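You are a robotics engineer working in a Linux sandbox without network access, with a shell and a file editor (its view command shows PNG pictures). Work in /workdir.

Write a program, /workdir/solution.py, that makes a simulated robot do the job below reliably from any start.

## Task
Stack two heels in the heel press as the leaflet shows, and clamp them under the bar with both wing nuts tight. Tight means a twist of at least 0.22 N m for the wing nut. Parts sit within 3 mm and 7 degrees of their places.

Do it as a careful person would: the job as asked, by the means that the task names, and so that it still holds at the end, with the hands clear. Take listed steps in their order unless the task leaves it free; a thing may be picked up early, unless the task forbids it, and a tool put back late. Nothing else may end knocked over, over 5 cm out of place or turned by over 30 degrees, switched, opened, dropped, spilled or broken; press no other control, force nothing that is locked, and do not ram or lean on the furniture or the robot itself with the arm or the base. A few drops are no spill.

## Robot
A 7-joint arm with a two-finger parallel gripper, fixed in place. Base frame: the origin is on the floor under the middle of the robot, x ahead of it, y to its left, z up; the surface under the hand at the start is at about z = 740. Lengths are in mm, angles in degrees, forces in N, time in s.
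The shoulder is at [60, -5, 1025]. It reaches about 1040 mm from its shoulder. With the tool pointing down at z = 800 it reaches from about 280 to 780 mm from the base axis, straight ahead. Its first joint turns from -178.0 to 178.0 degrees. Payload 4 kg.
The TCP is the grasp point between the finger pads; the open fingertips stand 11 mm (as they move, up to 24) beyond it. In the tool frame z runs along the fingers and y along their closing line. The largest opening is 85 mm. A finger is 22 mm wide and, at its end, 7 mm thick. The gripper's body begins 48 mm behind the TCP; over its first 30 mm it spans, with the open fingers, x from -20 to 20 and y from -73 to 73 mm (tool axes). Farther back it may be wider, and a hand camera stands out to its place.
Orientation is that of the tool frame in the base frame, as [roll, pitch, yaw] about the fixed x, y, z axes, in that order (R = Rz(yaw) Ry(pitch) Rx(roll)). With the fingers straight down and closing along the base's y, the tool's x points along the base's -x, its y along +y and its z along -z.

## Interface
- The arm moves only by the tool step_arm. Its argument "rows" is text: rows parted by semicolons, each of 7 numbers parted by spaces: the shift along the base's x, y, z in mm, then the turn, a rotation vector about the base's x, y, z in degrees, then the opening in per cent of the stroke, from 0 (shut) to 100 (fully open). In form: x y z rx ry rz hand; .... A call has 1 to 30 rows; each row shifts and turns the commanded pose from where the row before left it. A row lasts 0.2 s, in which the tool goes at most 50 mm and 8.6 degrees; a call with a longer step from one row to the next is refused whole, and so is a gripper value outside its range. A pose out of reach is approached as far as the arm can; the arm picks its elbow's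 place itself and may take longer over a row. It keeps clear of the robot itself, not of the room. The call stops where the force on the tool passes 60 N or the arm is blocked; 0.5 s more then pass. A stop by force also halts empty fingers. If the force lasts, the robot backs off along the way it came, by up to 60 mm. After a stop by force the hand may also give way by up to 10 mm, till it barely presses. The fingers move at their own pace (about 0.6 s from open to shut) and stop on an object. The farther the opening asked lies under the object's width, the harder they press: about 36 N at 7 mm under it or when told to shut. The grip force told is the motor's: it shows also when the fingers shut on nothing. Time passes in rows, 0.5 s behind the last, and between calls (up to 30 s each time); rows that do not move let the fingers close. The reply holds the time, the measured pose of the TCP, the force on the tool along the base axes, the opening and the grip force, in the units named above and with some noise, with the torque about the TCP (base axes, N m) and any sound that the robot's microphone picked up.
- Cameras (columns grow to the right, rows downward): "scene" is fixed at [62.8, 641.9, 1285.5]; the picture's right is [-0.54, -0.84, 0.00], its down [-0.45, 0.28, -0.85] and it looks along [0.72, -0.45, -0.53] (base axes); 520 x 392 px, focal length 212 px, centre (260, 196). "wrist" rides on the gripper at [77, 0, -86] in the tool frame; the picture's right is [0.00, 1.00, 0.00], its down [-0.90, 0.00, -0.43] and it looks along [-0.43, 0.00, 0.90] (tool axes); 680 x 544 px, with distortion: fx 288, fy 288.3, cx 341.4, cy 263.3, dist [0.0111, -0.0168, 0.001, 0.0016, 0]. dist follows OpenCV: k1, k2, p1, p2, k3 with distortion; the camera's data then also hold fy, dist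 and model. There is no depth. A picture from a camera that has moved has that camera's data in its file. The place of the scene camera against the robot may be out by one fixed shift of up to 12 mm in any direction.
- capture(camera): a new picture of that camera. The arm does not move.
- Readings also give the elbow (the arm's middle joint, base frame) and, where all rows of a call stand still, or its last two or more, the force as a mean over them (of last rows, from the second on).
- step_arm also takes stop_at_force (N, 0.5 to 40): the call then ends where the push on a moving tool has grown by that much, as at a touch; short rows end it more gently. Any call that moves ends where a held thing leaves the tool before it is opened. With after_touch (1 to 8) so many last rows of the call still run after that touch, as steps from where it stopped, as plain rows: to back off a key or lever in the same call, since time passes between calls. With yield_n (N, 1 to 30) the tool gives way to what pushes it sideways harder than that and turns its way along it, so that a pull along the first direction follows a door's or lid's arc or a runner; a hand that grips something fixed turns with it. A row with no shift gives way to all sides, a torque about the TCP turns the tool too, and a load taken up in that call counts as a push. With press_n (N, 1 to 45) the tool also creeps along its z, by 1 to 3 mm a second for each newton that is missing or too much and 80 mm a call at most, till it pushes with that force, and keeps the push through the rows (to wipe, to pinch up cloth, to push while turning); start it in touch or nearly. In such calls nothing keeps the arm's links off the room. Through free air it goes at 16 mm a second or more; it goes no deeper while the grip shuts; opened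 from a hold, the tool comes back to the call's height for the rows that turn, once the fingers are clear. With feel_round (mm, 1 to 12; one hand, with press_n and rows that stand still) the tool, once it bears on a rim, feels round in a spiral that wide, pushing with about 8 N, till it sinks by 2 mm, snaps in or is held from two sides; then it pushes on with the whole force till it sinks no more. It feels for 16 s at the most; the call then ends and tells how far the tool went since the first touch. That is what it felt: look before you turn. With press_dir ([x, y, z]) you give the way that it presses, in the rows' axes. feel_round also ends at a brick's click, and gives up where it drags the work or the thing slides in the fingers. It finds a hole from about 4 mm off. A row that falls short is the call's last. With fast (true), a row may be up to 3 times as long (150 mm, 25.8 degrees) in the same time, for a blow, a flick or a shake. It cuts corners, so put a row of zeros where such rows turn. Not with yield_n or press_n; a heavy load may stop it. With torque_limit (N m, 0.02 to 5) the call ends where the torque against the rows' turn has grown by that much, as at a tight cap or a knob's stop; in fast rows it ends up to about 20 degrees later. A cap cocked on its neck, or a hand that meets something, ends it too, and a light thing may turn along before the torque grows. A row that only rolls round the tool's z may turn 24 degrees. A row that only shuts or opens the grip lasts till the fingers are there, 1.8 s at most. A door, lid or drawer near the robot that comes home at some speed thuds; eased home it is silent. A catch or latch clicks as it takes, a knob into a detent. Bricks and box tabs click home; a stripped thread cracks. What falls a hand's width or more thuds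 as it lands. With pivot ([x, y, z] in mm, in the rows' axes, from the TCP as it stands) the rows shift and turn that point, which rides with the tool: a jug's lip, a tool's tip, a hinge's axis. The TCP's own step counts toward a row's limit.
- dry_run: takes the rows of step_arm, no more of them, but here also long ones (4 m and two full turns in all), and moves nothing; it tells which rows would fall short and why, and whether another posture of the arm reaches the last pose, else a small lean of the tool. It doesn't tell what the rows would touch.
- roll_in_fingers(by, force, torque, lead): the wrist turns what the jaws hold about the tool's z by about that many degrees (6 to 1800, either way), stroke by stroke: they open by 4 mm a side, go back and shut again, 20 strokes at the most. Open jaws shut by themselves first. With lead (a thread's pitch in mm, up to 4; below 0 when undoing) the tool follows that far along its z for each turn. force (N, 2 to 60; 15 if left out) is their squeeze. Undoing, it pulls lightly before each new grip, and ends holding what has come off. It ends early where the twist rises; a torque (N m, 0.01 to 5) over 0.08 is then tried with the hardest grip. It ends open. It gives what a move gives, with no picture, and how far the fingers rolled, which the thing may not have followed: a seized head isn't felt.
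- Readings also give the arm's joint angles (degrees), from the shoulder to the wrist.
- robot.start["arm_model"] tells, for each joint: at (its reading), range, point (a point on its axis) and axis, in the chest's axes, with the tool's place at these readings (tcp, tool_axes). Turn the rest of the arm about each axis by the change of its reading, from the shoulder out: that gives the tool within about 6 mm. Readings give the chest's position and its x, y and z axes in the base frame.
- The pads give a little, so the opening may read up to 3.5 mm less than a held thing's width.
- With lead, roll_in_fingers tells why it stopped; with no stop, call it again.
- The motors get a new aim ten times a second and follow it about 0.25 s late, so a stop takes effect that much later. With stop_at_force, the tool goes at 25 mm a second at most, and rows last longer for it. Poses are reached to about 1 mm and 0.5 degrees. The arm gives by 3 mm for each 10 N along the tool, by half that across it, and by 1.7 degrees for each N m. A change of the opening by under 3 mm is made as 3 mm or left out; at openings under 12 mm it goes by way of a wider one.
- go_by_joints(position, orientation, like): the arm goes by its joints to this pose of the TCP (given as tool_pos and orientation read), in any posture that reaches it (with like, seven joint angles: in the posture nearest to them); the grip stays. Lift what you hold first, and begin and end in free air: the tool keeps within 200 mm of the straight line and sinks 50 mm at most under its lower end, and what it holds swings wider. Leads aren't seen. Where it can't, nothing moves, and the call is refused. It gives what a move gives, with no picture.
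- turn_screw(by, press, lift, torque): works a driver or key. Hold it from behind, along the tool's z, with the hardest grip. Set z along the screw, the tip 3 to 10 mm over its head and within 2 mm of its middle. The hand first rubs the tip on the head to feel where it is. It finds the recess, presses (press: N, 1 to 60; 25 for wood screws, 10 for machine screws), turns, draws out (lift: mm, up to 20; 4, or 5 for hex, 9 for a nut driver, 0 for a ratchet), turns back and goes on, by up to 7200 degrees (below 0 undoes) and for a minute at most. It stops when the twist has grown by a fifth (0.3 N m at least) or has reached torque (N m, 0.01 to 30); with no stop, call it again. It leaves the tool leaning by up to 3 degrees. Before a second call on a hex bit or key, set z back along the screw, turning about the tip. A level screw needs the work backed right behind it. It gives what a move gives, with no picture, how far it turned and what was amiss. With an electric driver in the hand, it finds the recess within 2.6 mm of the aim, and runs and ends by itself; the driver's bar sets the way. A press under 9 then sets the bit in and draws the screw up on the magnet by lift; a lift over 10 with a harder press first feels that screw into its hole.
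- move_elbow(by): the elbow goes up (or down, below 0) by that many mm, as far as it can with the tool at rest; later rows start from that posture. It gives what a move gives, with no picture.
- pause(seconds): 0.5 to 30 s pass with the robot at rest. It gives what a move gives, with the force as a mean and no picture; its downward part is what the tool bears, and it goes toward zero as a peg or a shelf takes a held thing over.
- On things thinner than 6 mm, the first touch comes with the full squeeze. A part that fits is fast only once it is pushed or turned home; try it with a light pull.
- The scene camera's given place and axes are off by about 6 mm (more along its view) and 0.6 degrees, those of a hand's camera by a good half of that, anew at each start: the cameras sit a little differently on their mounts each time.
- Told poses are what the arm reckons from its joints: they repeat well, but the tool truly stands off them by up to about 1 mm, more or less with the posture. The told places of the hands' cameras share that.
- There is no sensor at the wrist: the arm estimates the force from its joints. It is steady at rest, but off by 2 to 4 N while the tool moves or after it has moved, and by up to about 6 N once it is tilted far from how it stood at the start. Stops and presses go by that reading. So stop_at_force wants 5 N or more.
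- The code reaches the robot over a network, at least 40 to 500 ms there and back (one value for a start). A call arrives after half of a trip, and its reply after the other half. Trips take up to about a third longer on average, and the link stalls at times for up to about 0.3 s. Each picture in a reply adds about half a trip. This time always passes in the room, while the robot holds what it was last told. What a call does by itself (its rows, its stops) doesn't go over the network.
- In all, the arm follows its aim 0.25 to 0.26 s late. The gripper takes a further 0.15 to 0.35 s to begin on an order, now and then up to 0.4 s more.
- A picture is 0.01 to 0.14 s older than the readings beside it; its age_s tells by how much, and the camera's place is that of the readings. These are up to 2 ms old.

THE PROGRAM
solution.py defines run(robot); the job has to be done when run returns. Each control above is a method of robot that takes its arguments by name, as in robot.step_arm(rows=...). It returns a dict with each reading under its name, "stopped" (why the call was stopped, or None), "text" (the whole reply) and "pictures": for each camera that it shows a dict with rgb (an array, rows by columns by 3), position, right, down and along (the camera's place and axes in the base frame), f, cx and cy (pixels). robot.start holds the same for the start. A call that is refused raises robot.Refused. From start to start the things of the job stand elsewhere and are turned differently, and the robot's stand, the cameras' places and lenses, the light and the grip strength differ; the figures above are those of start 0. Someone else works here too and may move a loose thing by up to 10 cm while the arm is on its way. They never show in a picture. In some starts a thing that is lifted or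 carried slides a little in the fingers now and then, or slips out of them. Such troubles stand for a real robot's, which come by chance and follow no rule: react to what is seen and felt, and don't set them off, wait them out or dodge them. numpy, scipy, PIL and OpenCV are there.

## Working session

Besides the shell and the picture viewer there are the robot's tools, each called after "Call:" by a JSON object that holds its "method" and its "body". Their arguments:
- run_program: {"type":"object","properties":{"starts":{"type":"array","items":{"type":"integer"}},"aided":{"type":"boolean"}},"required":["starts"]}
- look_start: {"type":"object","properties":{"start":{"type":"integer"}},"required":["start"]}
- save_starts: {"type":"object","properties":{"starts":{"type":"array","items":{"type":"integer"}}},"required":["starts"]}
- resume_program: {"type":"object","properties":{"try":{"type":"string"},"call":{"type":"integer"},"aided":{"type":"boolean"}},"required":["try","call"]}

Start 0 reads:
clock: 0.0
tool_pos: [387.3, 205.7, 1082.8]
orientation: [180.0, 0.0, 180.0]
wrist_force: [0.0, 0.0, 0.0]
ft_torque: [0.0, 0.0, 0.0]
gripper_width: 85.2
gripper_force: 0.1
joint angles: [5.3, 13.0, -33.9, 87.3, 7.3, 81.9, 140.4]
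elbow: [152.1, 2.2, 1435.9]
chest position: [-0.1, -0.0, 1024.8]
chest axes: [[1.0, 0.0, 0.0], [0.0, 1.0, 0.0], [0.0, 0.0, 1.0]]
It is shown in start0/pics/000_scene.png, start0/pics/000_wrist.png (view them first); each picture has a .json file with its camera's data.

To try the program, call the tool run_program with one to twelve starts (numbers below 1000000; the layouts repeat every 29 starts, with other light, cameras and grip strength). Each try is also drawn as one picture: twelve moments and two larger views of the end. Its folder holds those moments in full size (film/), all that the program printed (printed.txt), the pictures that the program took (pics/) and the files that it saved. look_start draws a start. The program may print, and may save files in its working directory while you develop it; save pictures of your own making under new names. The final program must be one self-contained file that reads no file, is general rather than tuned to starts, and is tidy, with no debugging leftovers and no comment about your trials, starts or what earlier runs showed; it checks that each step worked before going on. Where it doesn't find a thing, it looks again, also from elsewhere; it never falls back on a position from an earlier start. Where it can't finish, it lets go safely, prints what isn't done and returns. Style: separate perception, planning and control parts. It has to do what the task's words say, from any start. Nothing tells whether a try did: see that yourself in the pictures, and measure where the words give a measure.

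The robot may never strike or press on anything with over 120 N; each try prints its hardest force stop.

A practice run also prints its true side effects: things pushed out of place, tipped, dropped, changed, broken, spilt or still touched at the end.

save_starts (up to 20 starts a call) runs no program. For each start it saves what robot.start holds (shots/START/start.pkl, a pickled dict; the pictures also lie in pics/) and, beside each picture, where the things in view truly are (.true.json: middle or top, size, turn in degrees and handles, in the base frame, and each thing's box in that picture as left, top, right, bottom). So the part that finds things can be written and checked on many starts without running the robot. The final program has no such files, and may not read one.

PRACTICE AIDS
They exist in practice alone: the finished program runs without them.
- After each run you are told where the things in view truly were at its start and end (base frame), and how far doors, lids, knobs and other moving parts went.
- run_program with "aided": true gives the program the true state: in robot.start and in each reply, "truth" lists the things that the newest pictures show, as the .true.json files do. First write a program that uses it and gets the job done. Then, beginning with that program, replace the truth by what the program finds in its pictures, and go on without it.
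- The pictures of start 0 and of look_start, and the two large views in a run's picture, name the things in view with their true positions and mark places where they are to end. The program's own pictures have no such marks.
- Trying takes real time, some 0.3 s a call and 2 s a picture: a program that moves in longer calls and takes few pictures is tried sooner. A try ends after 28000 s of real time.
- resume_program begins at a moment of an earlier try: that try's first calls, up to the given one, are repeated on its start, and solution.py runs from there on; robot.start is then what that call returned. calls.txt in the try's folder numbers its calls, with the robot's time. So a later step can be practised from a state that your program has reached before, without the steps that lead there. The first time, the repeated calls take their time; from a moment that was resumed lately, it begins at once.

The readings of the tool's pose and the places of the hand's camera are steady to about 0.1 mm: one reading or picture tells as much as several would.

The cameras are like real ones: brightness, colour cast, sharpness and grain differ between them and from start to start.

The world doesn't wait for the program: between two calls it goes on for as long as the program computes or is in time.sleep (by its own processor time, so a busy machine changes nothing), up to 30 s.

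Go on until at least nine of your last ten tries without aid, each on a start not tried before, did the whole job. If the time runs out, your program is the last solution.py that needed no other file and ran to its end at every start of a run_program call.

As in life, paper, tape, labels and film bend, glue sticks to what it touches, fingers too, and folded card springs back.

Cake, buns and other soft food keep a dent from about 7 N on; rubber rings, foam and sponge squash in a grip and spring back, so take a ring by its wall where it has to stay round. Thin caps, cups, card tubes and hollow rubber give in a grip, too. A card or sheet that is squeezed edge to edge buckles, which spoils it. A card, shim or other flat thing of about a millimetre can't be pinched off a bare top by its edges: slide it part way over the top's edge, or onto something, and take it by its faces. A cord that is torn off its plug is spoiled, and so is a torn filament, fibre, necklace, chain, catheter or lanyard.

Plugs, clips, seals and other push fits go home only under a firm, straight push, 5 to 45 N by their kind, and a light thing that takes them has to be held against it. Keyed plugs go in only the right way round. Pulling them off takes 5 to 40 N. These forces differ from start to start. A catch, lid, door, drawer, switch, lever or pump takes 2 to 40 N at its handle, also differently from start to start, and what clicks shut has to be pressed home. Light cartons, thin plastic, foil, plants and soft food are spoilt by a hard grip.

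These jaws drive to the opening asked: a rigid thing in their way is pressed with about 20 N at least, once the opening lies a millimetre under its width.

```bash
cd /workdir; ls -laR . | head -50; cat start0/pics/*.json; nproc; python3 -c "import cv2, scipy, numpy; print(cv2.__version__, scipy.__version__, numpy.__version__)"
```

```text
.:
total 16
drwxr-xr-x  4 agent agent 4096 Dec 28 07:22 .
drwxr-xr-x 22 root  root  4096 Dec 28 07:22 ..
drwxr-xr-x  2 agent agent 4096 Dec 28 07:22 pics
drwxr-xr-x  3 agent agent 4096 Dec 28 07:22 start0

./pics:
total 8
drwxr-xr-x 2 agent agent 4096 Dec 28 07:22 .
drwxr-xr-x 4 agent agent 4096 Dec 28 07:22 ..

./start0:
total 12
drwxr-xr-x 3 agent agent 4096 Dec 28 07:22 .
drwxr-xr-x 4 agent agent 4096 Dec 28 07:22 ..
drwxr-xr-x 2 agent agent 4096 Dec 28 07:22 pics

./start0/pics:
total 856
drwxr-xr-x 2 agent agent   4096 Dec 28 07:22 .
drwxr-xr-x 3 agent agent   4096 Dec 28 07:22 ..
-rw-r--r-- 1 agent agent    196 Jan  1  1970 000_scene.json
-rw-r--r-- 1 agent agent 292306 Jan  1  1970 000_scene.png
-rw-r--r-- 1 agent agent    272 Jan  1  1970 000_wrist.json
-rw-r--r-- 1 agent agent 565163 Jan  1  1970 000_wrist.png
{"position": [62.8, 641.9, 1285.5], "right": [-0.5358, -0.8443, 0.0], "down": [-0.4472, 0.2838, -0.8482], "along": [0.7162, -0.4545, -0.5297], "f": 212.5, "cx": 260.0, "cy": 196.0, "age_s": 0.085}{"position": [310.4, 205.7, 1168.7], "right": [0.0005, 1.0, -0.0004], "down": [0.9027, -0.0004, 0.4303], "along": [0.4303, -0.0006, -0.9027], "f": 288.0, "cx": 341.4, "cy": 263.3, "fy": 288.3, "dist": [0.0111, -0.0168, 0.001, 0.0016, 0], "model": "radial", "age_s": 0.071}2
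4.12.0 1.16.1 2.3.5
```

View /workdir/start0/pics/000_scene.png

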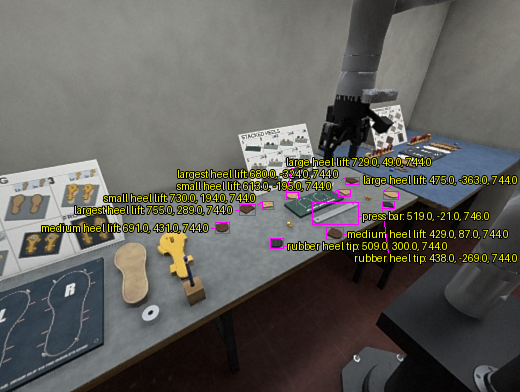

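View /workdir/start0/pics/000_wrist.png

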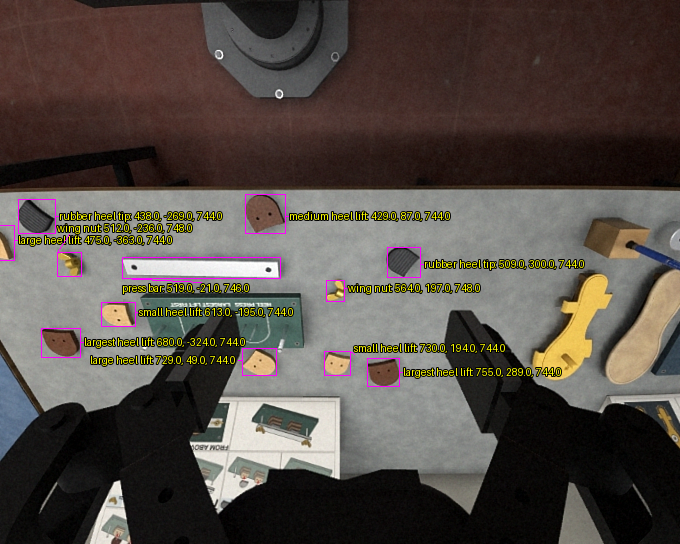

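Call:
{"method": "save_starts", "body": {"starts": [0,1,2,3,4,5,6,7,8,9,10,11,12,13,14,15,16,17,18,19]}}

```text
shots/0: start.pkl, pics/000_scene.true.json, pics/000_wrist.true.json
shots/1: start.pkl, pics/000_scene.true.json, pics/000_wrist.true.json
shots/2: start.pkl, pics/000_scene.true.json, pics/000_wrist.true.json
shots/3: start.pkl, pics/000_scene.true.json, pics/000_wrist.true.json
shots/4: start.pkl, pics/000_scene.true.json, pics/000_wrist.true.json
shots/5: start.pkl, pics/000_scene.true.json, pics/000_wrist.true.json
shots/6: start.pkl, pics/000_scene.true.json, pics/000_wrist.true.json
shots/7: start.pkl, pics/000_scene.true.json, pics/000_wrist.true.json
shots/8: start.pkl, pics/000_scene.true.json, pics/000_wrist.true.json
shots/9: start.pkl, pics/000_scene.true.json, pics/000_wrist.true.json
shots/10: start.pkl, pics/000_scene.true.json, pics/000_wrist.true.json
shots/11: start.pkl, pics/000_scene.true.json, pics/000_wrist.true.json
shots/12: start.pkl, pics/000_scene.true.json, pics/000_wrist.true.json
shots/13: start.pkl, pics/000_scene.true.json, pics/000_wrist.true.json
shots/14: start.pkl, pics/000_scene.true.json, pics/000_wrist.true.json
shots/15: start.pkl, pics/000_scene.true.json, pics/000_wrist.true.json
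shots/16: start.pkl, pics/000_scene.true.json, pics/000_wrist.true.json
shots/17: start.pkl, pics/000_scene.true.json, pics/000_wrist.true.json
shots/18: start.pkl, pics/000_scene.true.json, pics/000_wrist.true.json
shots/19: start.pkl, pics/000_scene.true.json, pics/000_wrist.true.json
```

```bash
cd /workdir; ls shots/0 shots/0/pics; cat shots/0/pics/*wrist*.true.json; python3 -c "
import pickle
d=pickle.load(open('shots/0/start.pkl','rb'))
for k,v in d.items():
    if k!='pictures': print(k,v)
for k,v in d['pictures'].items(): print(k,{a:b for a,b in v.items() if a!='rgb'})
"
```

```text
shots/0:
pics
start.pkl

shots/0/pics:
000_scene.json
000_scene.png
000_scene.true.json
000_wrist.json
000_wrist.png
000_wrist.true.json
{"time_s": 0.0, "things": [{"name": "largest heel lift", "centre": [755.0, 289.0, 744.0], "size": [58.0, 59.0, 9.0], "yaw": -75.0, "tilt": 0, "foot_top_z": [740.0, 749.0], "box": [367, 358, 399, 386]}, {"name": "large heel lift", "centre": [475.0, -363.0, 744.0], "size": [54.0, 55.0, 9.0], "yaw": 86.0, "tilt": 0, "foot_top_z": [740.0, 749.0], "box": [-28, 225, 14, 260]}, {"name": "medium heel lift", "centre": [691.0, 431.0, 744.0], "size": [50.0, 51.0, 9.0], "yaw": 84.0, "tilt": 0, "foot_top_z": [740.0, 749.0]}, {"name": "small heel lift", "centre": [613.0, -195.0, 744.0], "size": [46.0, 47.0, 9.0], "yaw": 178.0, "tilt": 0, "foot_top_z": [740.0, 749.0], "box": [101, 302, 135, 326]}, {"name": "rubber heel tip", "centre": [509.0, 300.0, 744.0], "size": [44.0, 45.0, 8.0], "yaw": 147.0, "tilt": 0, "foot_top_z": [740.0, 748.0], "box": [387, 247, 420, 277]}, {"name": "largest heel lift", "centre": [680.0, -324.0, 744.0], "size": [58.0, 59.0, 9.0], "yaw": -94.0, "tilt": 0, "foot_top_z": [740.0, 749.0], "box": [41, 328, 80, 357]}, {"name": "large heel lift",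 "centre": [729.0, 49.0, 744.0], "size": [54.0, 55.0, 9.0], "yaw": -38.0, "tilt": 0, "foot_top_z": [740.0, 749.0], "box": [242, 348, 276, 375]}, {"name": "medium heel lift", "centre": [429.0, 87.0, 744.0], "size": [50.0, 51.0, 9.0], "yaw": 110.0, "tilt": 0, "foot_top_z": [740.0, 749.0], "box": [245, 194, 285, 233]}, {"name": "small heel lift", "centre": [730.0, 194.0, 744.0], "size": [46.0, 47.0, 9.0], "yaw": -107.0, "tilt": 0, "foot_top_z": [740.0, 749.0], "box": [324, 351, 350, 375]}, {"name": "rubber heel tip", "centre": [438.0, -269.0, 744.0], "size": [44.0, 45.0, 8.0], "yaw": -138.0, "tilt": 0, "foot_top_z": [740.0, 748.0], "box": [18, 199, 55, 233]}, {"name": "press bar", "centre": [519.0, -21.0, 746.0], "size": [248.0, 28.0, 12.0], "yaw": -91.0, "tilt": 0, "foot_top_z": [740.0, 752.0], "box": [122, 257, 280, 278]}, {"name": "wing nut", "centre": [564.0, 197.0, 748.0], "size": [42.0, 17.0, 22.0], "yaw": -27.0, "tilt": 90, "foot_top_z": [740.0, 757.0], "box": [326, 280, 344, 301]}, {"name": "wing nut", "centre": [512.0, -236.0, 748.0], "size": [42.0, 17.0, 22.0], "yaw": 14.0, "tilt": 90, "foot_top_z": [740.0, 757.0], "box": [57, 252, 81, 276]}]}stopped None
text clock: 0.0
tool_pos: [387.3, 205.7, 1082.8]
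orientation: [180.0, 0.0, 180.0]
wrist_force: [0.0, 0.0, 0.0]
ft_torque: [0.0, 0.0, 0.0]
gripper_width: 85.2
gripper_force: 0.1
joint angles: [5.3, 13.0, -33.9, 87.3, 7.3, 81.9, 140.4]
elbow: [152.1, 2.2, 1435.9]
chest position: [-0.1, -0.0, 1024.8]
chest axes: [[1.0, 0.0, 0.0], [0.0, 1.0, 0.0], [0.0, 0.0, 1.0]]
clock 0.0
tool_pos [387.3, 205.7, 1082.8]
orientation [180.0, 0.0, 180.0]
wrist_force [0.0, 0.0, 0.0]
ft_torque [0.0, 0.0, 0.0]
gripper_width 85.2
gripper_force 0.1
joint angles [5.3, 13.0, -33.9, 87.3, 7.3, 81.9, 140.4]
elbow [152.1, 2.2, 1435.9]
chest position [-0.1, -0.0, 1024.8]
chest axes [[1.0, 0.0, 0.0], [0.0, 1.0, 0.0], [0.0, 0.0, 1.0]]
arm_model {'at': [5.33, 13.02, -33.9, 87.29, 7.3, 81.89, 140.43], 'range': [[-175.0, 175.0], [-126.0, 126.0], [-175.0, 175.0], [2.0, 145.0], [-175.0, 175.0], [-117.0, 117.0], [-175.0, 175.0]], 'point': [[60.0, 0.0, -128.4], [60.5, -5.4, 0.0], [108.3, -7.3, 205.0], [151.5, 2.1, 410.7], [306.7, 138.5, 382.2], [387.4, 205.4, 367.3], [387.3, 205.6, 199.8]], 'axis': [[0.0, 0.0, 1.0], [-0.0929, 0.9957, 0.0], [-0.2243, -0.0209, -0.9743], [-0.6182, 0.7759, 0.1257], [-0.7631, -0.6308, 0.1408], [-0.6371, 0.7708, -0.0001], [-0.0003, -0.0001, 1.0]], 'slides': [False, False, False, False, False, False, False], 'tcp': [387.4, 205.6, 57.8], 'tool_axes': [[-1.0, -0.0001, -0.0003], [-0.0001, 1.0, 0.0001], [0.0003, 0.0001, -1.0]]}
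scene {'position': array([  62.8,  641.9, 1285.5]), 'right': array([-0.5358, -0.8443,  0.    ]), 'down': array([-0.4472,  0.2838, -0.8482]), 'along': array([ 0.7162, -0.4545, -0.5297]), 'f': 212.5, 'cx': 260.0, 'cy': 196.0, 'age_s': 0.085}
wrist {'position': array([ 310.4,  205.7, 1168.7]), 'right': array([ 5.e-04,  1.e+00, -4.e-04]), 'down': array([ 9.027e-01, -4.000e-04,  4.303e-01]), 'along': array([ 4.303e-01, -6.000e-04, -9.027e-01]), 'f': 288.0, 'cx': 341.4, 'cy': 263.3, 'fy': 288.3, 'dist': array([ 0.0111, -0.0168,  0.001 ,  0.0016,  0.    ]), 'model': 'radial', 'age_s': 0.071}
```

```bash
cd /workdir; cat > /tmp/m.py <<'E'
import cv2, numpy as np, sys
for cam,(w,h) in (('wrist',(510,408)),('scene',(520,392))):
    ims=[cv2.resize(cv2.imread(f'shots/{i}/pics/000_{cam}.png'),(w,h)) for i in range(20)]
    for k in range(0,20,12):
        sub=ims[k:k+12]
        while len(sub)<12: sub.append(np.zeros_like(ims[0]))
        m=np.vstack([np.hstack(sub[r*4:r*4+4]) for r in range(3)])
        cv2.imwrite(f'/tmp/m_{cam}{k}.png',m)
E
python3 /tmp/m.py; python3 -c "
import pickle,json
for i in range(20):
    d=pickle.load(open(f'shots/{i}/start.pkl','rb'))
    print(i,d['tool_pos'],d['orientation'],d['chest position'],d['joint angles'],d['pictures']['scene']['position'],d['pictures']['wrist']['f'])
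    t=json.load(open(f'shots/{i}/pics/000_wrist.true.json'))['things']+json.load(open(f'shots/{i}/pics/000_scene.true.json'))['things']
    s=sorted(set((x['name'],tuple(x['centre']),x['yaw'],x['tilt'],tuple(x['size'])) for x in t))
    if i<4:
        for x in s: print('   ',x)
    else: print('   ',len(s),[x for x in s if x[0] in('press bar','wing nut')])
"
```

```text
0 [387.3, 205.7, 1082.8] [180.0, 0.0, 180.0] [-0.1, -0.0, 1024.8] [5.3, 13.0, -33.9, 87.3, 7.3, 81.9, 140.4] [  62.8  641.9 1285.5] 288.0
    ('large heel lift', (475.0, -363.0, 744.0), 86.0, 0, (54.0, 55.0, 9.0))
    ('large heel lift', (729.0, 49.0, 744.0), -38.0, 0, (54.0, 55.0, 9.0))
    ('largest heel lift', (680.0, -324.0, 744.0), -94.0, 0, (58.0, 59.0, 9.0))
    ('largest heel lift', (755.0, 289.0, 744.0), -75.0, 0, (58.0, 59.0, 9.0))
    ('medium heel lift', (429.0, 87.0, 744.0), 110.0, 0, (50.0, 51.0, 9.0))
    ('medium heel lift', (691.0, 431.0, 744.0), 84.0, 0, (50.0, 51.0, 9.0))
    ('press bar', (519.0, -21.0, 746.0), -91.0, 0, (248.0, 28.0, 12.0))
    ('rubber heel tip', (438.0, -269.0, 744.0), -138.0, 0, (44.0, 45.0, 8.0))
    ('rubber heel tip', (509.0, 300.0, 744.0), 147.0, 0, (44.0, 45.0, 8.0))
    ('small heel lift', (613.0, -195.0, 744.0), 178.0, 0, (46.0, 47.0, 9.0))
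    ('small heel lift', (730.0, 194.0, 744.0), -107.0, 0, (46.0, 47.0, 9.0))
    ('wing nut', (512.0, -236.0, 748.0), 14.0, 90, (42.0, 17.0, 22.0))
    ('wing nut', (564.0, 197.0, 748.0), -27.0, 90, (42.0, 17.0, 22.0))
1 [456.4, 56.5, 1048.9] [179.9, -0.1, 179.9] [0.0, 0.1, 1024.9] [-35.6, 24.4, -64.0, 89.5, 22.0, 80.1, 149.7] [ 227.1  496.2 1439. ] 288.0
    ('large heel lift', (348.0, 271.0, 744.0), 171.0, 0, (54.0, 55.0, 9.0))
    ('large heel lift', (649.0, 20.0, 744.0), 80.0, 0, (54.0, 55.0, 9.0))
    ('largest heel lift', (394.0, 771.0, 744.0), -16.0, 0, (58.0, 59.0, 9.0))
    ('largest heel lift', (730.0, 205.0, 744.0), -42.0, 0, (58.0, 59.0, 9.0))
    ('medium heel lift', (449.0, 674.0, 744.0), -27.0, 0, (50.0, 51.0, 9.0))
    ('medium heel lift', (495.0, 123.0, 744.0), 55.0, 0, (50.0, 51.0, 9.0))
    ('press bar', (459.0, 268.0, 746.0), 134.0, 0, (248.0, 28.0, 12.0))
    ('rubber heel tip', (191.0, 548.0, 744.0), 26.0, 0, (44.0, 45.0, 8.0))
    ('rubber heel tip', (668.0, 152.0, 744.0), 58.0, 0, (44.0, 45.0, 8.0))
    ('small heel lift', (304.0, 509.0, 744.0), 94.0, 0, (46.0, 47.0, 9.0))
    ('small heel lift', (733.0, 55.0, 744.0), -38.0, 0, (46.0, 47.0, 9.0))
    ('wing nut', (364.0, 410.0, 748.0), 164.0, 90, (42.0, 17.0, 22.0))
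    ('wing nut', (475.0, 553.0, 748.0), -52.0, 90, (42.0, 17.0, 22.0))
2 [161.3, 420.4, 1037.3] [180.0, 0.0, 180.0] [0.2, -0.0, 1024.6] [74.4, 17.8, -2.7, 86.8, 0.9, 75.4, 102.9] [ 394.9  494.2 1438.9] 288.0
    ('large heel lift', (211.0, 718.0, 744.0), 162.0, 0, (54.0, 55.0, 9.0))
    ('large heel lift', (547.0, 168.0, 744.0), 21.0, 0, (54.0, 55.0, 9.0))
    ('largest heel lift', (316.0, 514.0, 744.0), -70.0, 0, (58.0, 59.0, 9.0))
    ('largest heel lift', (725.0, 166.0, 744.0), -22.0, 0, (58.0, 59.0, 9.0))
    ('marking pen', (-104.0, 688.0, 821.0), 135.0, 90, (150.0, 10.0, 10.0))
    ('medium heel lift', (283.0, 621.0, 744.0), 11.0, 0, (50.0, 51.0, 9.0))
    ('medium heel lift', (334.0, 262.0, 744.0), 169.0, 0, (50.0, 51.0, 9.0))
    ('press bar', (355.0, 337.0, 746.0), -45.0, 0, (248.0, 28.0, 12.0))
    ('rubber heel tip', (194.0, 486.0, 744.0), -90.0, 0, (44.0, 45.0, 8.0))
    ('rubber heel tip', (686.0, 53.0, 744.0), 142.0, 0, (44.0, 45.0, 8.0))
    ('small heel lift', (67.0, 545.0, 744.0), 10.0, 0, (46.0, 47.0, 9.0))
    ('small heel lift', (480.0, 96.0, 744.0), -176.0, 0, (46.0, 47.0, 9.0))
    ('wing nut', (501.0, 464.0, 748.0), -150.0, 90, (42.0, 17.0, 22.0))
    ('wing nut', (567.0, 347.0, 748.0), 143.0, 90, (42.0, 17.0, 22.0))
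3 [373.8, 207.4, 1108.2] [-180.0, 0.0, 180.0] [0.2, -0.1, 1024.7] [11.7, 10.1, -26.5, 85.0, 4.5, 85.9, 141.9] [  57.7 -637.2 1285.1] 288.0
    ('large heel lift', (435.0, -140.0, 744.0), -24.0, 0, (54.0, 55.0, 9.0))
    ('large heel lift', (532.0, 155.0, 744.0), 2.0, 0, (54.0, 55.0, 9.0))
    ('largest heel lift', (498.0, 337.0, 744.0), 72.0, 0, (58.0, 59.0, 9.0))
    ('largest heel lift', (603.0, -337.0, 744.0), -119.0, 0, (58.0, 59.0, 9.0))
    ('medium heel lift', (436.0, -398.0, 744.0), 81.0, 0, (50.0, 51.0, 9.0))
    ('medium heel lift', (621.0, 250.0, 744.0), 141.0, 0, (50.0, 51.0, 9.0))
    ('press bar', (670.0, -101.0, 746.0), 90.0, 0, (248.0, 28.0, 12.0))
    ('rubber heel tip', (488.0, 231.0, 744.0), 141.0, 0, (44.0, 45.0, 8.0))
    ('rubber heel tip', (582.0, -451.0, 744.0), 157.0, 0, (44.0, 45.0, 8.0))
    ('small heel lift', (427.0, -62.0, 744.0), -102.0, 0, (46.0, 47.0, 9.0))
    ('small heel lift', (514.0, -373.0, 744.0), 42.0, 0, (46.0, 47.0, 9.0))
    ('wing nut', (460.0, 7.0, 748.0), -14.0, 90, (42.0, 17.0, 22.0))
    ('wing nut', (608.0, 168.0, 748.0), -139.0, 90, (42.0, 17.0, 22.0))
4 [263.1, 377.3, 1098.0] [180.0, 0.0, -180.0] [-0.1, -0.0, 1024.9] [62.0, 15.8, 0.6, 78.2, -0.2, 86.0, 118.6] [ 224.8 -487.7 1442.9] 288.0
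    14 [('press bar', (382.0, 160.0, 746.0), -87.0, 0, (248.0, 28.0, 12.0)), ('wing nut', (603.0, 155.0, 748.0), 144.0, 90, (42.0, 17.0, 22.0)), ('wing nut', (640.0, 288.0, 748.0), -5.0, 90, (42.0, 17.0, 22.0))]
5 [455.6, -301.5, 1042.8] [180.0, 0.0, -179.9] [0.1, 0.1, 1024.8] [-22.2, 27.2, 25.6, 73.4, -11.5, 82.0, -133.1] [ 227.4  637.1 1285.1] 288.0
    13 [('press bar', (430.0, 1.0, 746.0), -94.0, 0, (248.0, 28.0, 12.0)), ('wing nut', (526.0, -55.0, 748.0), -42.0, 90, (42.0, 17.0, 22.0)), ('wing nut', (748.0, 26.0, 748.0), 83.0, 90, (42.0, 17.0, 22.0))]
6 [460.1, -14.3, 1078.8] [179.9, 0.1, 179.9] [0.2, 0.2, 1024.8] [125.2, -42.8, 79.6, 88.1, 42.6, 98.4, 138.4] [  62.  -638.1 1289.4] 288.0
    13 [('press bar', (541.0, 23.0, 746.0), 84.0, 0, (248.0, 28.0, 12.0)), ('wing nut', (493.0, 201.0, 748.0), 153.0, 90, (42.0, 17.0, 22.0)), ('wing nut', (749.0, 48.0, 748.0), 93.0, 90, (42.0, 17.0, 22.0))]
7 [366.8, 203.0, 1113.0] [180.0, 0.0, 180.0] [0.1, 0.1, 1024.9] [2.2, 10.2, -38.0, 85.2, 6.3, 86.8, 140.0] [ 405.4 -636.6 1284.5] 288.0
    13 [('press bar', (458.0, 218.0, 746.0), -101.0, 0, (248.0, 28.0, 12.0)), ('wing nut', (503.0, -410.0, 748.0), 48.0, 90, (42.0, 17.0, 22.0)), ('wing nut', (742.0, -70.0, 748.0), -60.0, 90, (42.0, 17.0, 22.0))]
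8 [372.9, 269.2, 1024.5] [-180.0, 0.0, 180.0] [-0.1, 0.0, 1024.6] [31.3, 16.2, -12.1, 91.8, 3.5, 72.3, 135.9] [ 224.4 -487.5 1283. ] 288.0
    13 [('press bar', (414.0, 56.0, 746.0), -87.0, 0, (248.0, 28.0, 12.0)), ('wing nut', (502.0, -286.0, 748.0), 88.0, 90, (42.0, 17.0, 22.0)), ('wing nut', (578.0, 385.0, 748.0), -175.0, 90, (42.0, 17.0, 22.0))]
9 [352.8, -294.4, 1033.0] [180.0, -0.1, -180.0] [-0.2, 0.1, 1024.5] [-43.5, 15.6, 2.3, 90.6, -0.6, 73.9, -134.0] [  61.   491.  1284.1] 288.0
    13 [('press bar', (533.0, 67.0, 746.0), 91.0, 0, (248.0, 28.0, 12.0)), ('wing nut', (451.0, 432.0, 748.0), -72.0, 90, (42.0, 17.0, 22.0)), ('wing nut', (620.0, -325.0, 748.0), -23.0, 90, (42.0, 17.0, 22.0))]
10 [262.5, 377.6, 1065.8] [180.0, 0.0, -180.0] [-0.2, 0.1, 1024.8] [59.6, 16.5, -2.7, 83.3, 0.8, 80.3, 117.7] [  58.6 -487.5 1285.6] 288.0
    15 [('press bar', (492.0, 130.0, 746.0), -28.0, 0, (248.0, 28.0, 12.0)), ('wing nut', (396.0, 343.0, 748.0), -177.0, 90, (42.0, 17.0, 22.0)), ('wing nut', (742.0, 121.0, 748.0), 66.0, 90, (42.0, 17.0, 22.0))]
11 [363.5, 296.1, 1033.8] [180.0, 0.0, 180.0] [-0.1, -0.1, 1024.7] [38.3, 17.1, -7.9, 88.7, 2.4, 74.4, 133.6] [ 407.3  640.4 1281.9] 288.0
    13 [('press bar', (543.0, 107.0, 746.0), -94.0, 0, (248.0, 28.0, 12.0)), ('wing nut', (643.0, 300.0, 748.0), 86.0, 90, (42.0, 17.0, 22.0)), ('wing nut', (726.0, 215.0, 748.0), 141.0, 90, (42.0, 17.0, 22.0))]
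12 [426.0, 173.5, 1102.0] [-180.0, 0.1, -179.9] [-0.1, -0.0, 1025.0] [3.7, 14.7, -28.8, 81.1, 7.0, 85.9, 147.9] [  58.3  641.6 1441.6] 288.0
    13 [('press bar', (422.0, 122.0, 746.0), 134.0, 0, (248.0, 28.0, 12.0)), ('wing nut', (161.0, 397.0, 748.0), 77.0, 90, (42.0, 17.0, 22.0)), ('wing nut', (465.0, 177.0, 748.0), -66.0, 90, (42.0, 17.0, 22.0))]
13 [486.2, -40.5, 1042.4] [179.9, 0.0, -180.0] [-0.1, -0.1, 1024.7] [-140.6, -43.2, -87.2, 85.4, -43.4, 95.4, -130.5] [  60.3 -640.  1444.3] 288.0
    13 [('press bar', (564.0, -212.0, 746.0), 95.0, 0, (248.0, 28.0, 12.0)), ('wing nut', (483.0, -315.0, 748.0), -179.0, 90, (42.0, 17.0, 22.0)), ('wing nut', (608.0, 319.0, 748.0), -20.0, 90, (42.0, 17.0, 22.0))]
14 [491.4, 166.3, 1109.9] [179.9, 0.0, -180.0] [-0.1, 0.2, 1024.6] [-4.8, 26.1, -44.4, 68.2, 17.9, 92.3, 144.2] [ 231.2 -493.1 1442.9] 288.0
    13 [('press bar', (463.0, 87.0, 746.0), -93.0, 0, (248.0, 28.0, 12.0)), ('wing nut', (453.0, -81.0, 748.0), -101.0, 90, (42.0, 17.0, 22.0)), ('wing nut', (683.0, -32.0, 748.0), -119.0, 90, (42.0, 17.0, 22.0))]
15 [415.8, -195.6, 1118.1] [-180.0, -0.1, 179.9] [-0.1, -0.0, 1024.8] [-10.1, 12.9, 24.9, 79.4, -5.3, 88.9, -145.5] [  55.8  635.9 1445.6] 288.0
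    13 [('press bar', (493.0, -23.0, 746.0), -92.0, 0, (248.0, 28.0, 12.0)), ('wing nut', (726.0, 16.0, 748.0), -137.0, 90, (42.0, 17.0, 22.0)), ('wing nut', (740.0, -116.0, 748.0), 30.0, 90, (42.0, 17.0, 22.0))]
16 [540.8, -53.5, 1018.8] [179.9, 0.1, 180.0] [-0.1, 0.1, 1024.6] [19.9, 28.7, 43.2, 80.2, -19.7, 78.7, -156.4] [  59.8  637.2 1447.2] 288.0
    14 [('press bar', (415.0, -30.0, 746.0), -89.0, 0, (248.0, 28.0, 12.0)), ('wing nut', (499.0, 107.0, 748.0), 36.0, 90, (42.0, 17.0, 22.0)), ('wing nut', (688.0, 71.0, 748.0), -65.0, 90, (42.0, 17.0, 22.0))]
17 [491.9, -223.5, 1032.7] [-179.8, 0.1, 179.8] [-0.1, 0.1, 1024.7] [-4.0, 27.5, 38.4, 77.8, -16.9, 80.2, -138.2] [ 231.9  492.1 1284.3] 288.0
    13 [('press bar', (547.0, 50.0, 746.0), -90.0, 0, (248.0, 28.0, 12.0)), ('wing nut', (606.0, 40.0, 748.0), -45.0, 90, (42.0, 17.0, 22.0)), ('wing nut', (761.0, 146.0, 748.0), -81.0, 90, (42.0, 17.0, 22.0))]
18 [177.7, 420.2, 1079.3] [180.0, 0.0, -180.0] [-0.0, 0.1, 1024.9] [74.2, 17.2, 0.1, 79.8, -0.1, 83.1, 105.9] [ 403.7 -633.  1291. ] 288.0
    15 [('press bar', (343.0, 265.0, 746.0), -56.0, 0, (248.0, 28.0, 12.0)), ('wing nut', (502.0, 361.0, 748.0), 9.0, 90, (42.0, 17.0, 22.0)), ('wing nut', (509.0, 20.0, 748.0), -102.0, 90, (42.0, 17.0, 22.0))]
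19 [484.4, 246.9, 1066.1] [179.9, 0.0, -180.0] [0.0, 0.1, 1024.9] [16.4, 26.9, -23.2, 70.0, 10.3, 85.0, 141.7] [ 402.2 -635.1 1285.4] 288.0
    14 [('press bar', (459.0, 38.0, 746.0), -77.0, 0, (248.0, 28.0, 12.0)), ('wing nut', (489.0, 392.0, 748.0), 78.0, 90, (42.0, 17.0, 22.0)), ('wing nut', (582.0, -304.0, 748.0), -94.0, 90, (42.0, 17.0, 22.0))]
```

View /tmp/m_wrist0.png

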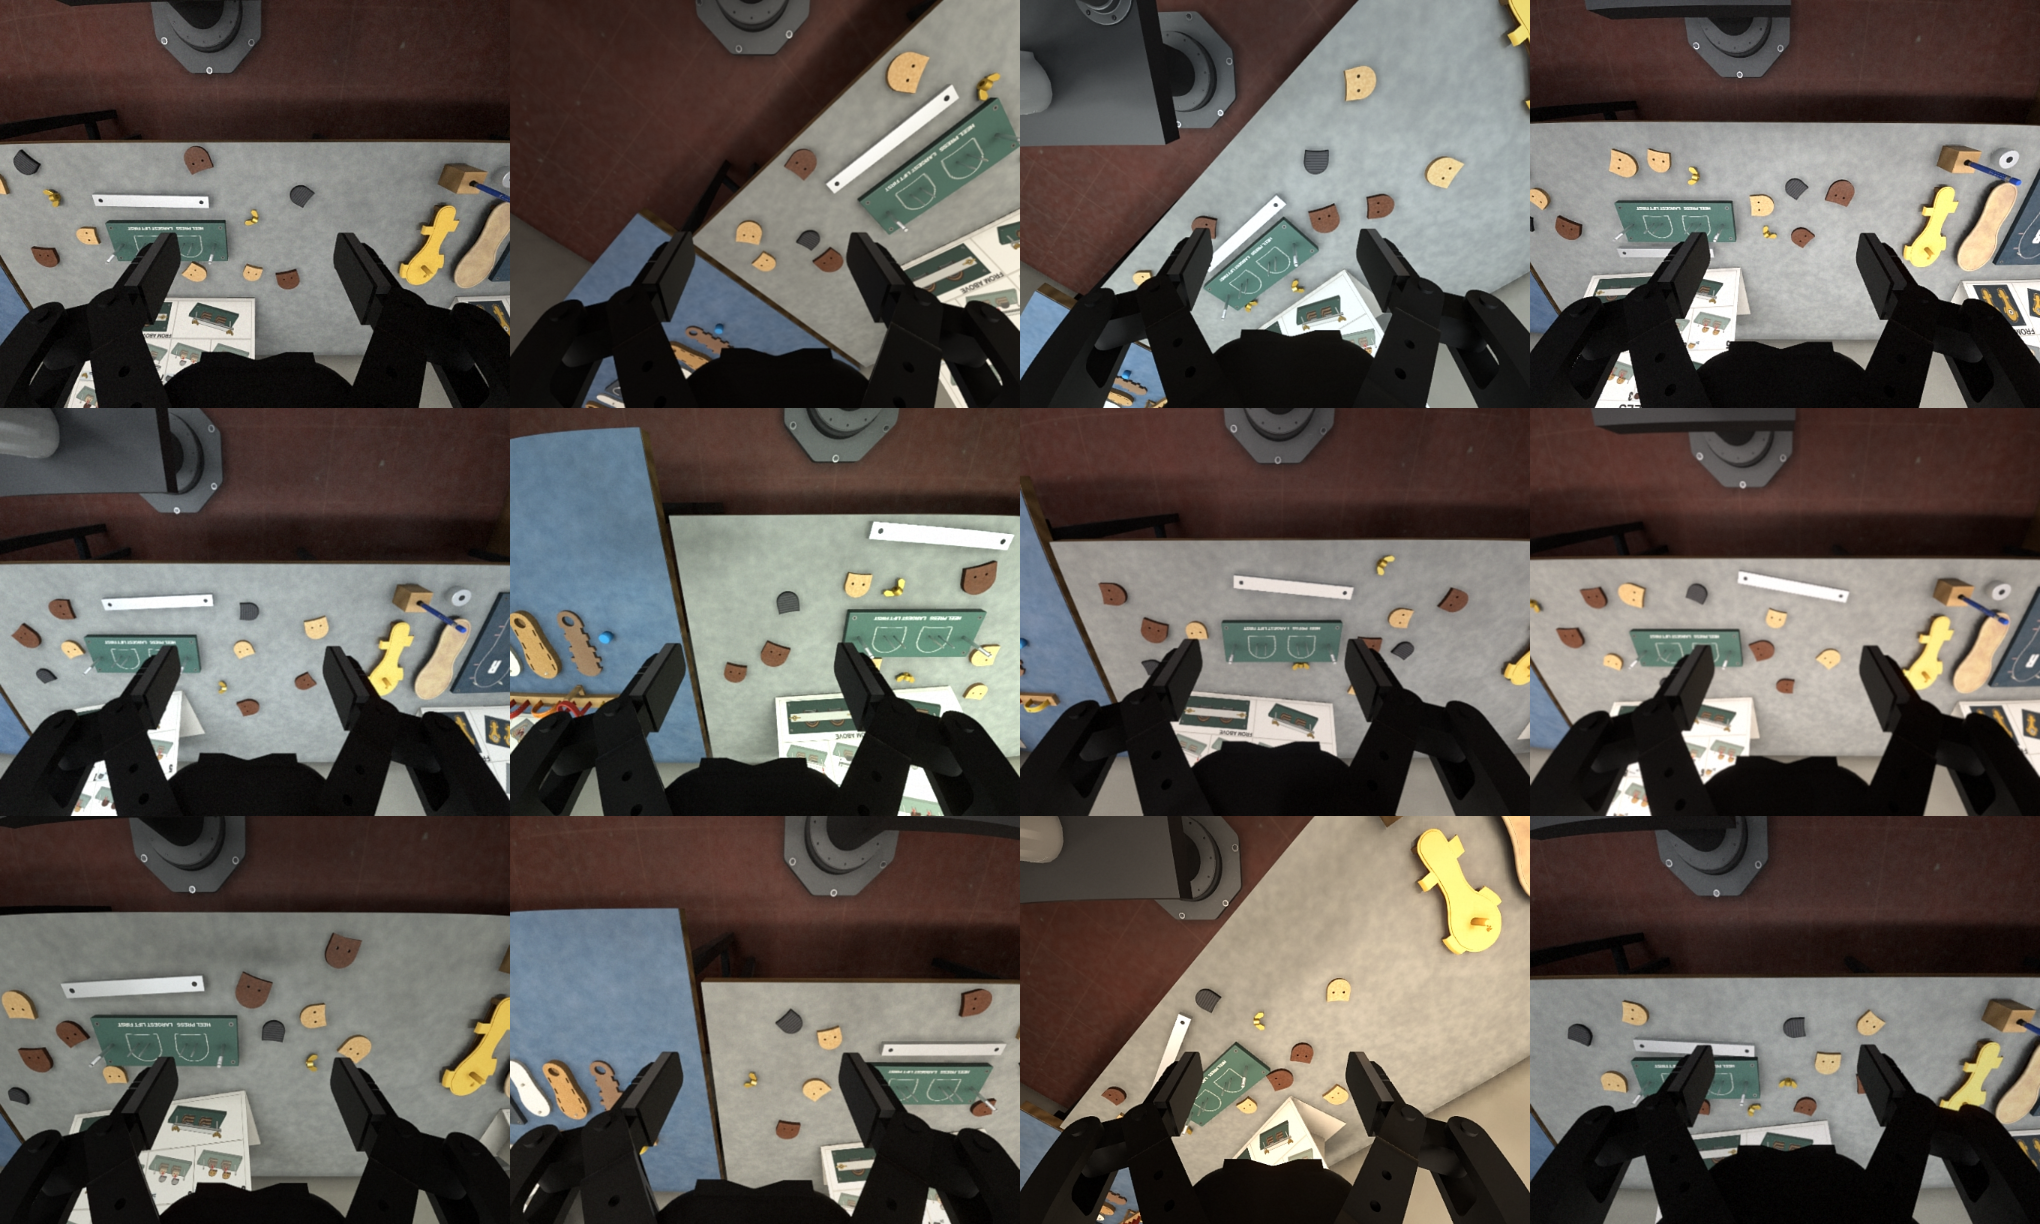

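```bash
cd /workdir; mkdir -p dev; cat > dev/lib0.py <<'E'
import numpy as np, cv2, pickle
from scipy.spatial.transform import Rotation as Rot
def Rof(o): return Rot.from_euler('xyz',o,degrees=True)
def down(yaw,tilt=0):
    return Rot.from_euler('z',yaw,degrees=True)*Rot.from_euler('y',-tilt,degrees=True)*Rof([180,0,180])
class Arm:
    def __init__(s,robot):
        s.r=robot; s.last=robot.start; s.hand=100
    @property
    def p(s): return np.array(s.last['tool_pos'],float)
    @property
    def R(s): return Rof(s.last['orientation'])
    def go(s,p,R=None,hand=None,step=40,turn=8,**kw):
        if hand is not None: s.hand=hand
        d=np.array(p,float)-s.p
        rv=np.zeros(3) if R is None else (R*s.R.inv()).as_rotvec(degrees=True)
        n=int(max(1,np.ceil(np.linalg.norm(d)/step),np.ceil(np.linalg.norm(rv)/turn)))
        row=' '.join('%.3f'%v for v in [*(d/n),*(rv/n),s.hand])
        while n>0:
            k=min(n,30); n-=k
            s.last=s.r.step_arm(rows=';'.join([row]*k),**kw)
        return s.last
    def pic(s,name=None):
        s.last=s.r.capture(camera='wrist')
        return s.last['pictures']['wrist']
E
cat dev/lib0.py > solution.py; cat >> solution.py <<'E'
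def run(robot):
    a=Arm(robot)
    r=a.go([560,-20,1050],down(0,0)); print(r['text'], r['pictures'].keys())
    r=a.go([690,-20,1040],down(0,55)); print(r['text'])
    a.pic()
    r=a.go([770,-80,1010],down(0,55)); print(r['text'])
    a.pic()
    r=a.go([770,40,1010],down(0,55)); print(r['text'])
    a.pic()
    r=a.go([640,-20,900],down(0,0),hand=100); print(r['text'])
    a.pic()
    r=a.go([680,-20,860],down(0,0),hand=100); print(r['text'])
    a.pic()
    r=a.go([590,197,790],down(0,0),hand=100); print(r['text'])
    a.pic()
    r=a.go([590,197,790],down(60,0),hand=100); print(r['text'])
    a.pic()
    r=a.go([460,87,790],down(0,0),hand=100); print(r['text'])
    a.pic()
    r=a.go([540,300,790],down(0,0),hand=100); print(r['text'])
    a.pic()
E
```

```text
(no output)
```

Call:
{"method": "run_program", "body": {"starts": [0]}}

```text
start 0: the program crashed; ended at 6 s after 3 calls; force stops 0; side effects: none; picture: runs/002_start0/film.png
truly, at the start (base frame, mm): largest heel lift middle [755.0, 289.0, 744.0], turned -75.0 degrees; large heel lift middle [475.0, -363.0, 744.0], turned 86.0 degrees; medium heel lift middle [691.0, 431.0, 744.0], turned 84.0 degrees; small heel lift middle [613.0, -195.0, 744.0], turned 178.0 degrees; rubber heel tip middle [509.0, 300.0, 744.0], turned 147.0 degrees; largest heel lift middle [680.0, -324.0, 744.0], turned -94.0 degrees; large heel lift middle [729.0, 49.0, 744.0], turned -38.0 degrees; medium heel lift middle [429.0, 87.0, 744.0], turned 110.0 degrees; small heel lift middle [730.0, 194.0, 744.0], turned -107.0 degrees; rubber heel tip middle [438.0, -269.0, 744.0], turned -138.0 degrees; press bar middle [519.0, -21.0, 746.0], turned -91.0 degrees; wing nut middle [564.0, 197.0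, 748.0], turned -27.0 degrees; wing nut middle [512.0, -236.0, 748.0], turned 14.0 degrees
truly, at the end (base frame, mm): largest heel lift middle [755.0, 289.0, 744.0], turned -75.0 degrees; large heel lift middle [475.0, -363.0, 744.0], turned 86.0 degrees; medium heel lift middle [691.0, 431.0, 744.0], turned 84.0 degrees; small heel lift middle [613.0, -195.0, 744.0], turned 178.0 degrees; rubber heel tip middle [509.0, 300.0, 744.0], turned 147.0 degrees; largest heel lift middle [680.0, -324.0, 744.0], turned -94.0 degrees; large heel lift middle [729.0, 49.0, 744.0], turned -38.0 degrees; medium heel lift middle [429.0, 87.0, 744.0], turned 110.0 degrees; small heel lift middle [730.0, 194.0, 744.0], turned -107.0 degrees; rubber heel tip middle [438.0, -269.0, 744.0], turned -138.0 degrees; press bar middle [519.0, -21.0, 746.0], turned -91.0 degrees; heel leaflet middle [917.0, -10.0, 873.0], turned -90.0 degrees
clock: 2.9
tool_pos: [560.0, -18.9, 1050.4]
orientation: [180.0, 0.0, 180.0]
wrist_force: [0.3, -0.9, 0.9]
ft_torque: [0.05, 0.02, 0.02]
gripper_width: 85.2
gripper_force: 0.0
joint angles: [-16.9, 28.9, -25.4, 70.2, 12.1, 83.4, 172.9]
elbow: [250.8, -63.9, 1393.9]
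joints allow a turn about the tool's z of: [360.0, -40.0]
chest position: [-0.1, -0.0, 1024.8]
chest axes: [[1.0, 0.0, 0.0], [0.0, 1.0, 0.0], [0.0, 0.0, 1.0]] dict_keys([])
clock: 6.3
tool_pos: [690.5, -21.7, 1039.1]
orientation: [-179.7, 55.1, -179.7]
wrist_force: [2.8, -0.7, 2.5]
ft_torque: [0.03, 0.13, 0.31]
gripper_width: 85.2
gripper_force: 0.1
joint angles: [-0.8, 19.3, 3.5, 111.6, 33.8, -7.1, 148.0]
elbow: [198.9, -7.0, 1422.0]
joints allow a turn about the tool's z of: [360.0, -70.0]
chest position: [-0.1, -0.0, 1024.8]
chest axes: [[1.0, 0.0, 0.0], [0.0, 1.0, 0.0], [0.0, 0.0, 1.0]]
Traceback (most recent call last):
  File "solution.py", line 31, in run
    r=a.go([770,-80,1010],down(0,55)); print(r['text'])
  File "solution.py", line 15, in go
    d=np.array(p,float)-s.p
                        ^^^
  File "solution.py", line 10, in p
    def p(s): return np.array(s.last['tool_pos'],float)
                              ~~~~~~^^^^^^^^^^^^
KeyError: 'tool_pos'
```

```bash
cd /workdir; python3 - <<'E'
for f in ('dev/lib0.py','solution.py'):
    s=open(f).read()
    s=s.replace("""        s.last=s.r.capture(camera='wrist')
        return s.last['pictures']['wrist']""","""        c=s.r.capture(camera='wrist')
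        return c['pictures']['wrist']""")
    open(f,'w').write(s)
E
ls -R runs | head -30
```

```text
runs:
002_start0

runs/002_start0:
calls.txt
film
film.png
pics
printed.txt
solution.py

runs/002_start0/film:
00_0s.png
01_0s.png
02_0s.png
03_6s.png
04_6s.png
05_6s.png
06_6s.png
07_6s.png
08_6s.png
09_6s.png
10_6s.png
11_6s.png

runs/002_start0/pics:
000_scene.json
000_scene.png
000_wrist.json
000_wrist.png
```

Call:
{"method": "run_program", "body": {"starts": [0]}}

```text
start 0: the program ran to its end; ended at 26 s after 19 calls; force stops 0; side effects: none; picture: runs/003_start0/film.png
truly, at the start (base frame, mm): largest heel lift middle [755.0, 289.0, 744.0], turned -75.0 degrees; large heel lift middle [475.0, -363.0, 744.0], turned 86.0 degrees; medium heel lift middle [691.0, 431.0, 744.0], turned 84.0 degrees; small heel lift middle [613.0, -195.0, 744.0], turned 178.0 degrees; rubber heel tip middle [509.0, 300.0, 744.0], turned 147.0 degrees; largest heel lift middle [680.0, -324.0, 744.0], turned -94.0 degrees; large heel lift middle [729.0, 49.0, 744.0], turned -38.0 degrees; medium heel lift middle [429.0, 87.0, 744.0], turned 110.0 degrees; small heel lift middle [730.0, 194.0, 744.0], turned -107.0 degrees; rubber heel tip middle [438.0, -269.0, 744.0], turned -138.0 degrees; press bar middle [519.0, -21.0, 746.0], turned -91.0 degrees; wing nut middle [564.0, 197.0, 748.0], turned -27.0 degrees; wing nut middle [512.0, -236.0, 748.0], turned 14.0 degrees
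truly, at the end (base frame, mm): largest heel lift middle [755.0, 289.0, 744.0], turned -75.0 degrees; large heel lift middle [475.0, -363.0, 744.0], turned 86.0 degrees; medium heel lift middle [691.0, 431.0, 744.0], turned 84.0 degrees; small heel lift middle [613.0, -195.0, 744.0], turned 178.0 degrees; rubber heel tip middle [509.0, 300.0, 744.0], turned 147.0 degrees; largest heel lift middle [680.0, -324.0, 744.0], turned -94.0 degrees; large heel lift middle [729.0, 49.0, 744.0], turned -38.0 degrees; medium heel lift middle [429.0, 87.0, 744.0], turned 110.0 degrees; small heel lift middle [730.0, 194.0, 744.0], turned -107.0 degrees; rubber heel tip middle [438.0, -269.0, 744.0], turned -138.0 degrees; press bar middle [519.0, -21.0, 746.0], turned -91.0 degrees; wing nut middle [564.0, 197.0, 748.0], turned -27.0 degrees; marking pen middle [463.0, 610.0, 821.0], turned 90.0 degrees; right jig template middle [642.0, 616.0, 769.0], turned 0.0 degrees; ring weight middle [463.0, 720.0, 752.0], turned -90.0 degrees
80.0, 0.2, 179.9]
wrist_force: [0.8, 0.2, -0.4]
ft_torque: [-0.04, 0.13, 0.2]
gripper_width: 85.2
gripper_force: 0.0
joint angles: [-15.2, 46.5, -27.2, 68.2, 20.6, 69.7, 168.2]
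elbow: [351.2, -85.1, 1316.0]
joints allow a turn about the tool's z of: [360.0, -20.0]
chest position: [-0.1, -0.0, 1024.8]
chest axes: [[1.0, 0.0, 0.0], [0.0, 1.0, 0.0], [0.0, 0.0, 1.0]]
clock: 15.1
tool_pos: [679.6, -20.9, 860.3]
orientation: [-179.9, -0.4, 179.8]
wrist_force: [1.1, -0.6, -0.1]
ft_torque: [0.13, 0.08, 0.09]
gripper_width: 85.2
gripper_force: 0.1
joint angles: [-12.8, 54.4, -25.9, 59.3, 22.1, 71.0, 169.2]
elbow: [391.0, -80.9, 1272.0]
joints allow a turn about the tool's z of: [360.0, -10.0]
chest position: [-0.1, -0.0, 1024.8]
chest axes: [[1.0, 0.0, 0.0], [0.0, 1.0, 0.0], [0.0, 0.0, 1.0]]
clock: 17.2
tool_pos: [589.2, 197.3, 789.8]
orientation: [180.0, 0.0, -179.8]
wrist_force: [1.8, 0.0, 1.2]
ft_torque: [-0.04, 0.26, -0.02]
gripper_width: 85.2
gripper_force: 0.1
joint angles: [8.0, 52.3, -23.2, 78.7, 22.8, 53.6, 143.5]
elbow: [388.9, 40.0, 1283.9]
joints allow a turn about the tool's z of: [360.0, -50.0]
chest position: [-0.1, -0.0, 1024.8]
chest axes: [[1.0, 0.0001, 0.0], [-0.0001, 1.0, 0.0], [0.0, 0.0, 1.0]]
clock: 20.4
tool_pos: [589.9, 197.8, 789.5]
orientation: [-180.0, 0.2, -120.2]
wrist_force: [1.1, -1.0, 0.7]
ft_torque: [0.21, 0.08, -0.1]
gripper_width: 85.2
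gripper_force: 0.1
joint angles: [-10.8, 76.2, -79.6, 77.8, 74.2, 82.9, 175.0]
elbow: [458.1, -87.0, 1130.9]
joints allow a turn about the tool's z of: [360.0, 0.0]
chest position: [-0.1, -0.0, 1024.8]
chest axes: [[1.0, 0.0, 0.0], [0.0, 1.0, 0.0], [0.0, 0.0, 1.0]]
clock: 23.4
tool_pos: [461.5, 87.8, 790.4]
orientation: [-179.9, -0.4, -179.9]
wrist_force: [0.9, 0.5, 0.8]
ft_torque: [-0.1, 0.18, 0.0]
gripper_width: 85.2
gripper_force: 0.1
joint angles: [-29.7, 65.6, -76.1, 110.6, 70.3, 69.8, 105.9]
elbow: [385.0, -198.1, 1204.1]
joints allow a turn about the tool's z of: [360.0, -70.0]
chest position: [-0.1, -0.0, 1024.8]
chest axes: [[1.0, 0.0, 0.0], [0.0, 1.0, 0.0], [0.0, 0.0, 1.0]]
clock: 26.0
tool_pos: [539.9, 298.6, 791.2]
orientation: [179.8, 0.1, -179.9]
wrist_force: [0.7, 0.3, 0.2]
ft_torque: [-0.09, 0.25, -0.03]
gripper_width: 85.2
gripper_force: 0.1
joint angles: [1.4, 71.8, -72.6, 78.0, 68.2, 77.4, 105.8]
elbow: [458.1, 0.2, 1162.0]
joints allow a turn about the tool's z of: [360.0, -70.0]
chest position: [-0.1, -0.0, 1024.8]
chest axes: [[1.0, 0.0, 0.0], [0.0, 1.0, 0.0], [0.0, 0.0, 1.0]]
```

```bash
cd /workdir; ls runs/003_start0/pics; cat > dev/mont.py <<'E'
import cv2, numpy as np, sys
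# usage: mont.py out cols scale [rot] files...
out,cols,scale=sys.argv[1],int(sys.argv[2]),float(sys.argv[3])
fs=sys.argv[4:]
rot=False
if fs[0]=='rot': rot=True; fs=fs[1:]
ims=[]
for f in fs:
    im=cv2.imread(f)
    if rot: im=im[::-1,::-1].copy()
    im=cv2.resize(im,None,fx=scale,fy=scale,interpolation=cv2.INTER_CUBIC if scale>1 else cv2.INTER_AREA)
    cv2.putText(im,'/'.join(f.split('/')[-3::2]),(5,18),0,0.55,(0,255,255),1)
    ims.append(im)
h=max(i.shape[0] for i in ims); w=max(i.shape[1] for i in ims)
ims=[cv2.copyMakeBorder(i,0,h-i.shape[0],0,w-i.shape[1],0) for i in ims]
while len(ims)%cols: ims.append(np.zeros_like(ims[0]))
cv2.imwrite(out,np.vstack([np.hstack(ims[r:r+cols]) for r in range(0,len(ims),cols)]))
E
F=($(ls runs/003_start0/pics/*wrist.png)); python3 dev/mont.py /tmp/a.png 2 1.5 rot ${F[1]} ${F[2]} ${F[3]} ${F[4]};  python3 dev/mont.py /tmp/b.png 3 1.0 ${F[@]:5}
```

```text
000_scene.json
000_scene.png
000_wrist.json
000_wrist.png
004_wrist.json
004_wrist.png
006_wrist.json
006_wrist.png
008_wrist.json
008_wrist.png
011_wrist.json
011_wrist.png
013_wrist.json
013_wrist.png
015_wrist.json
015_wrist.png
018_wrist.json
018_wrist.png
020_wrist.json
020_wrist.png
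023_wrist.json
023_wrist.png
```

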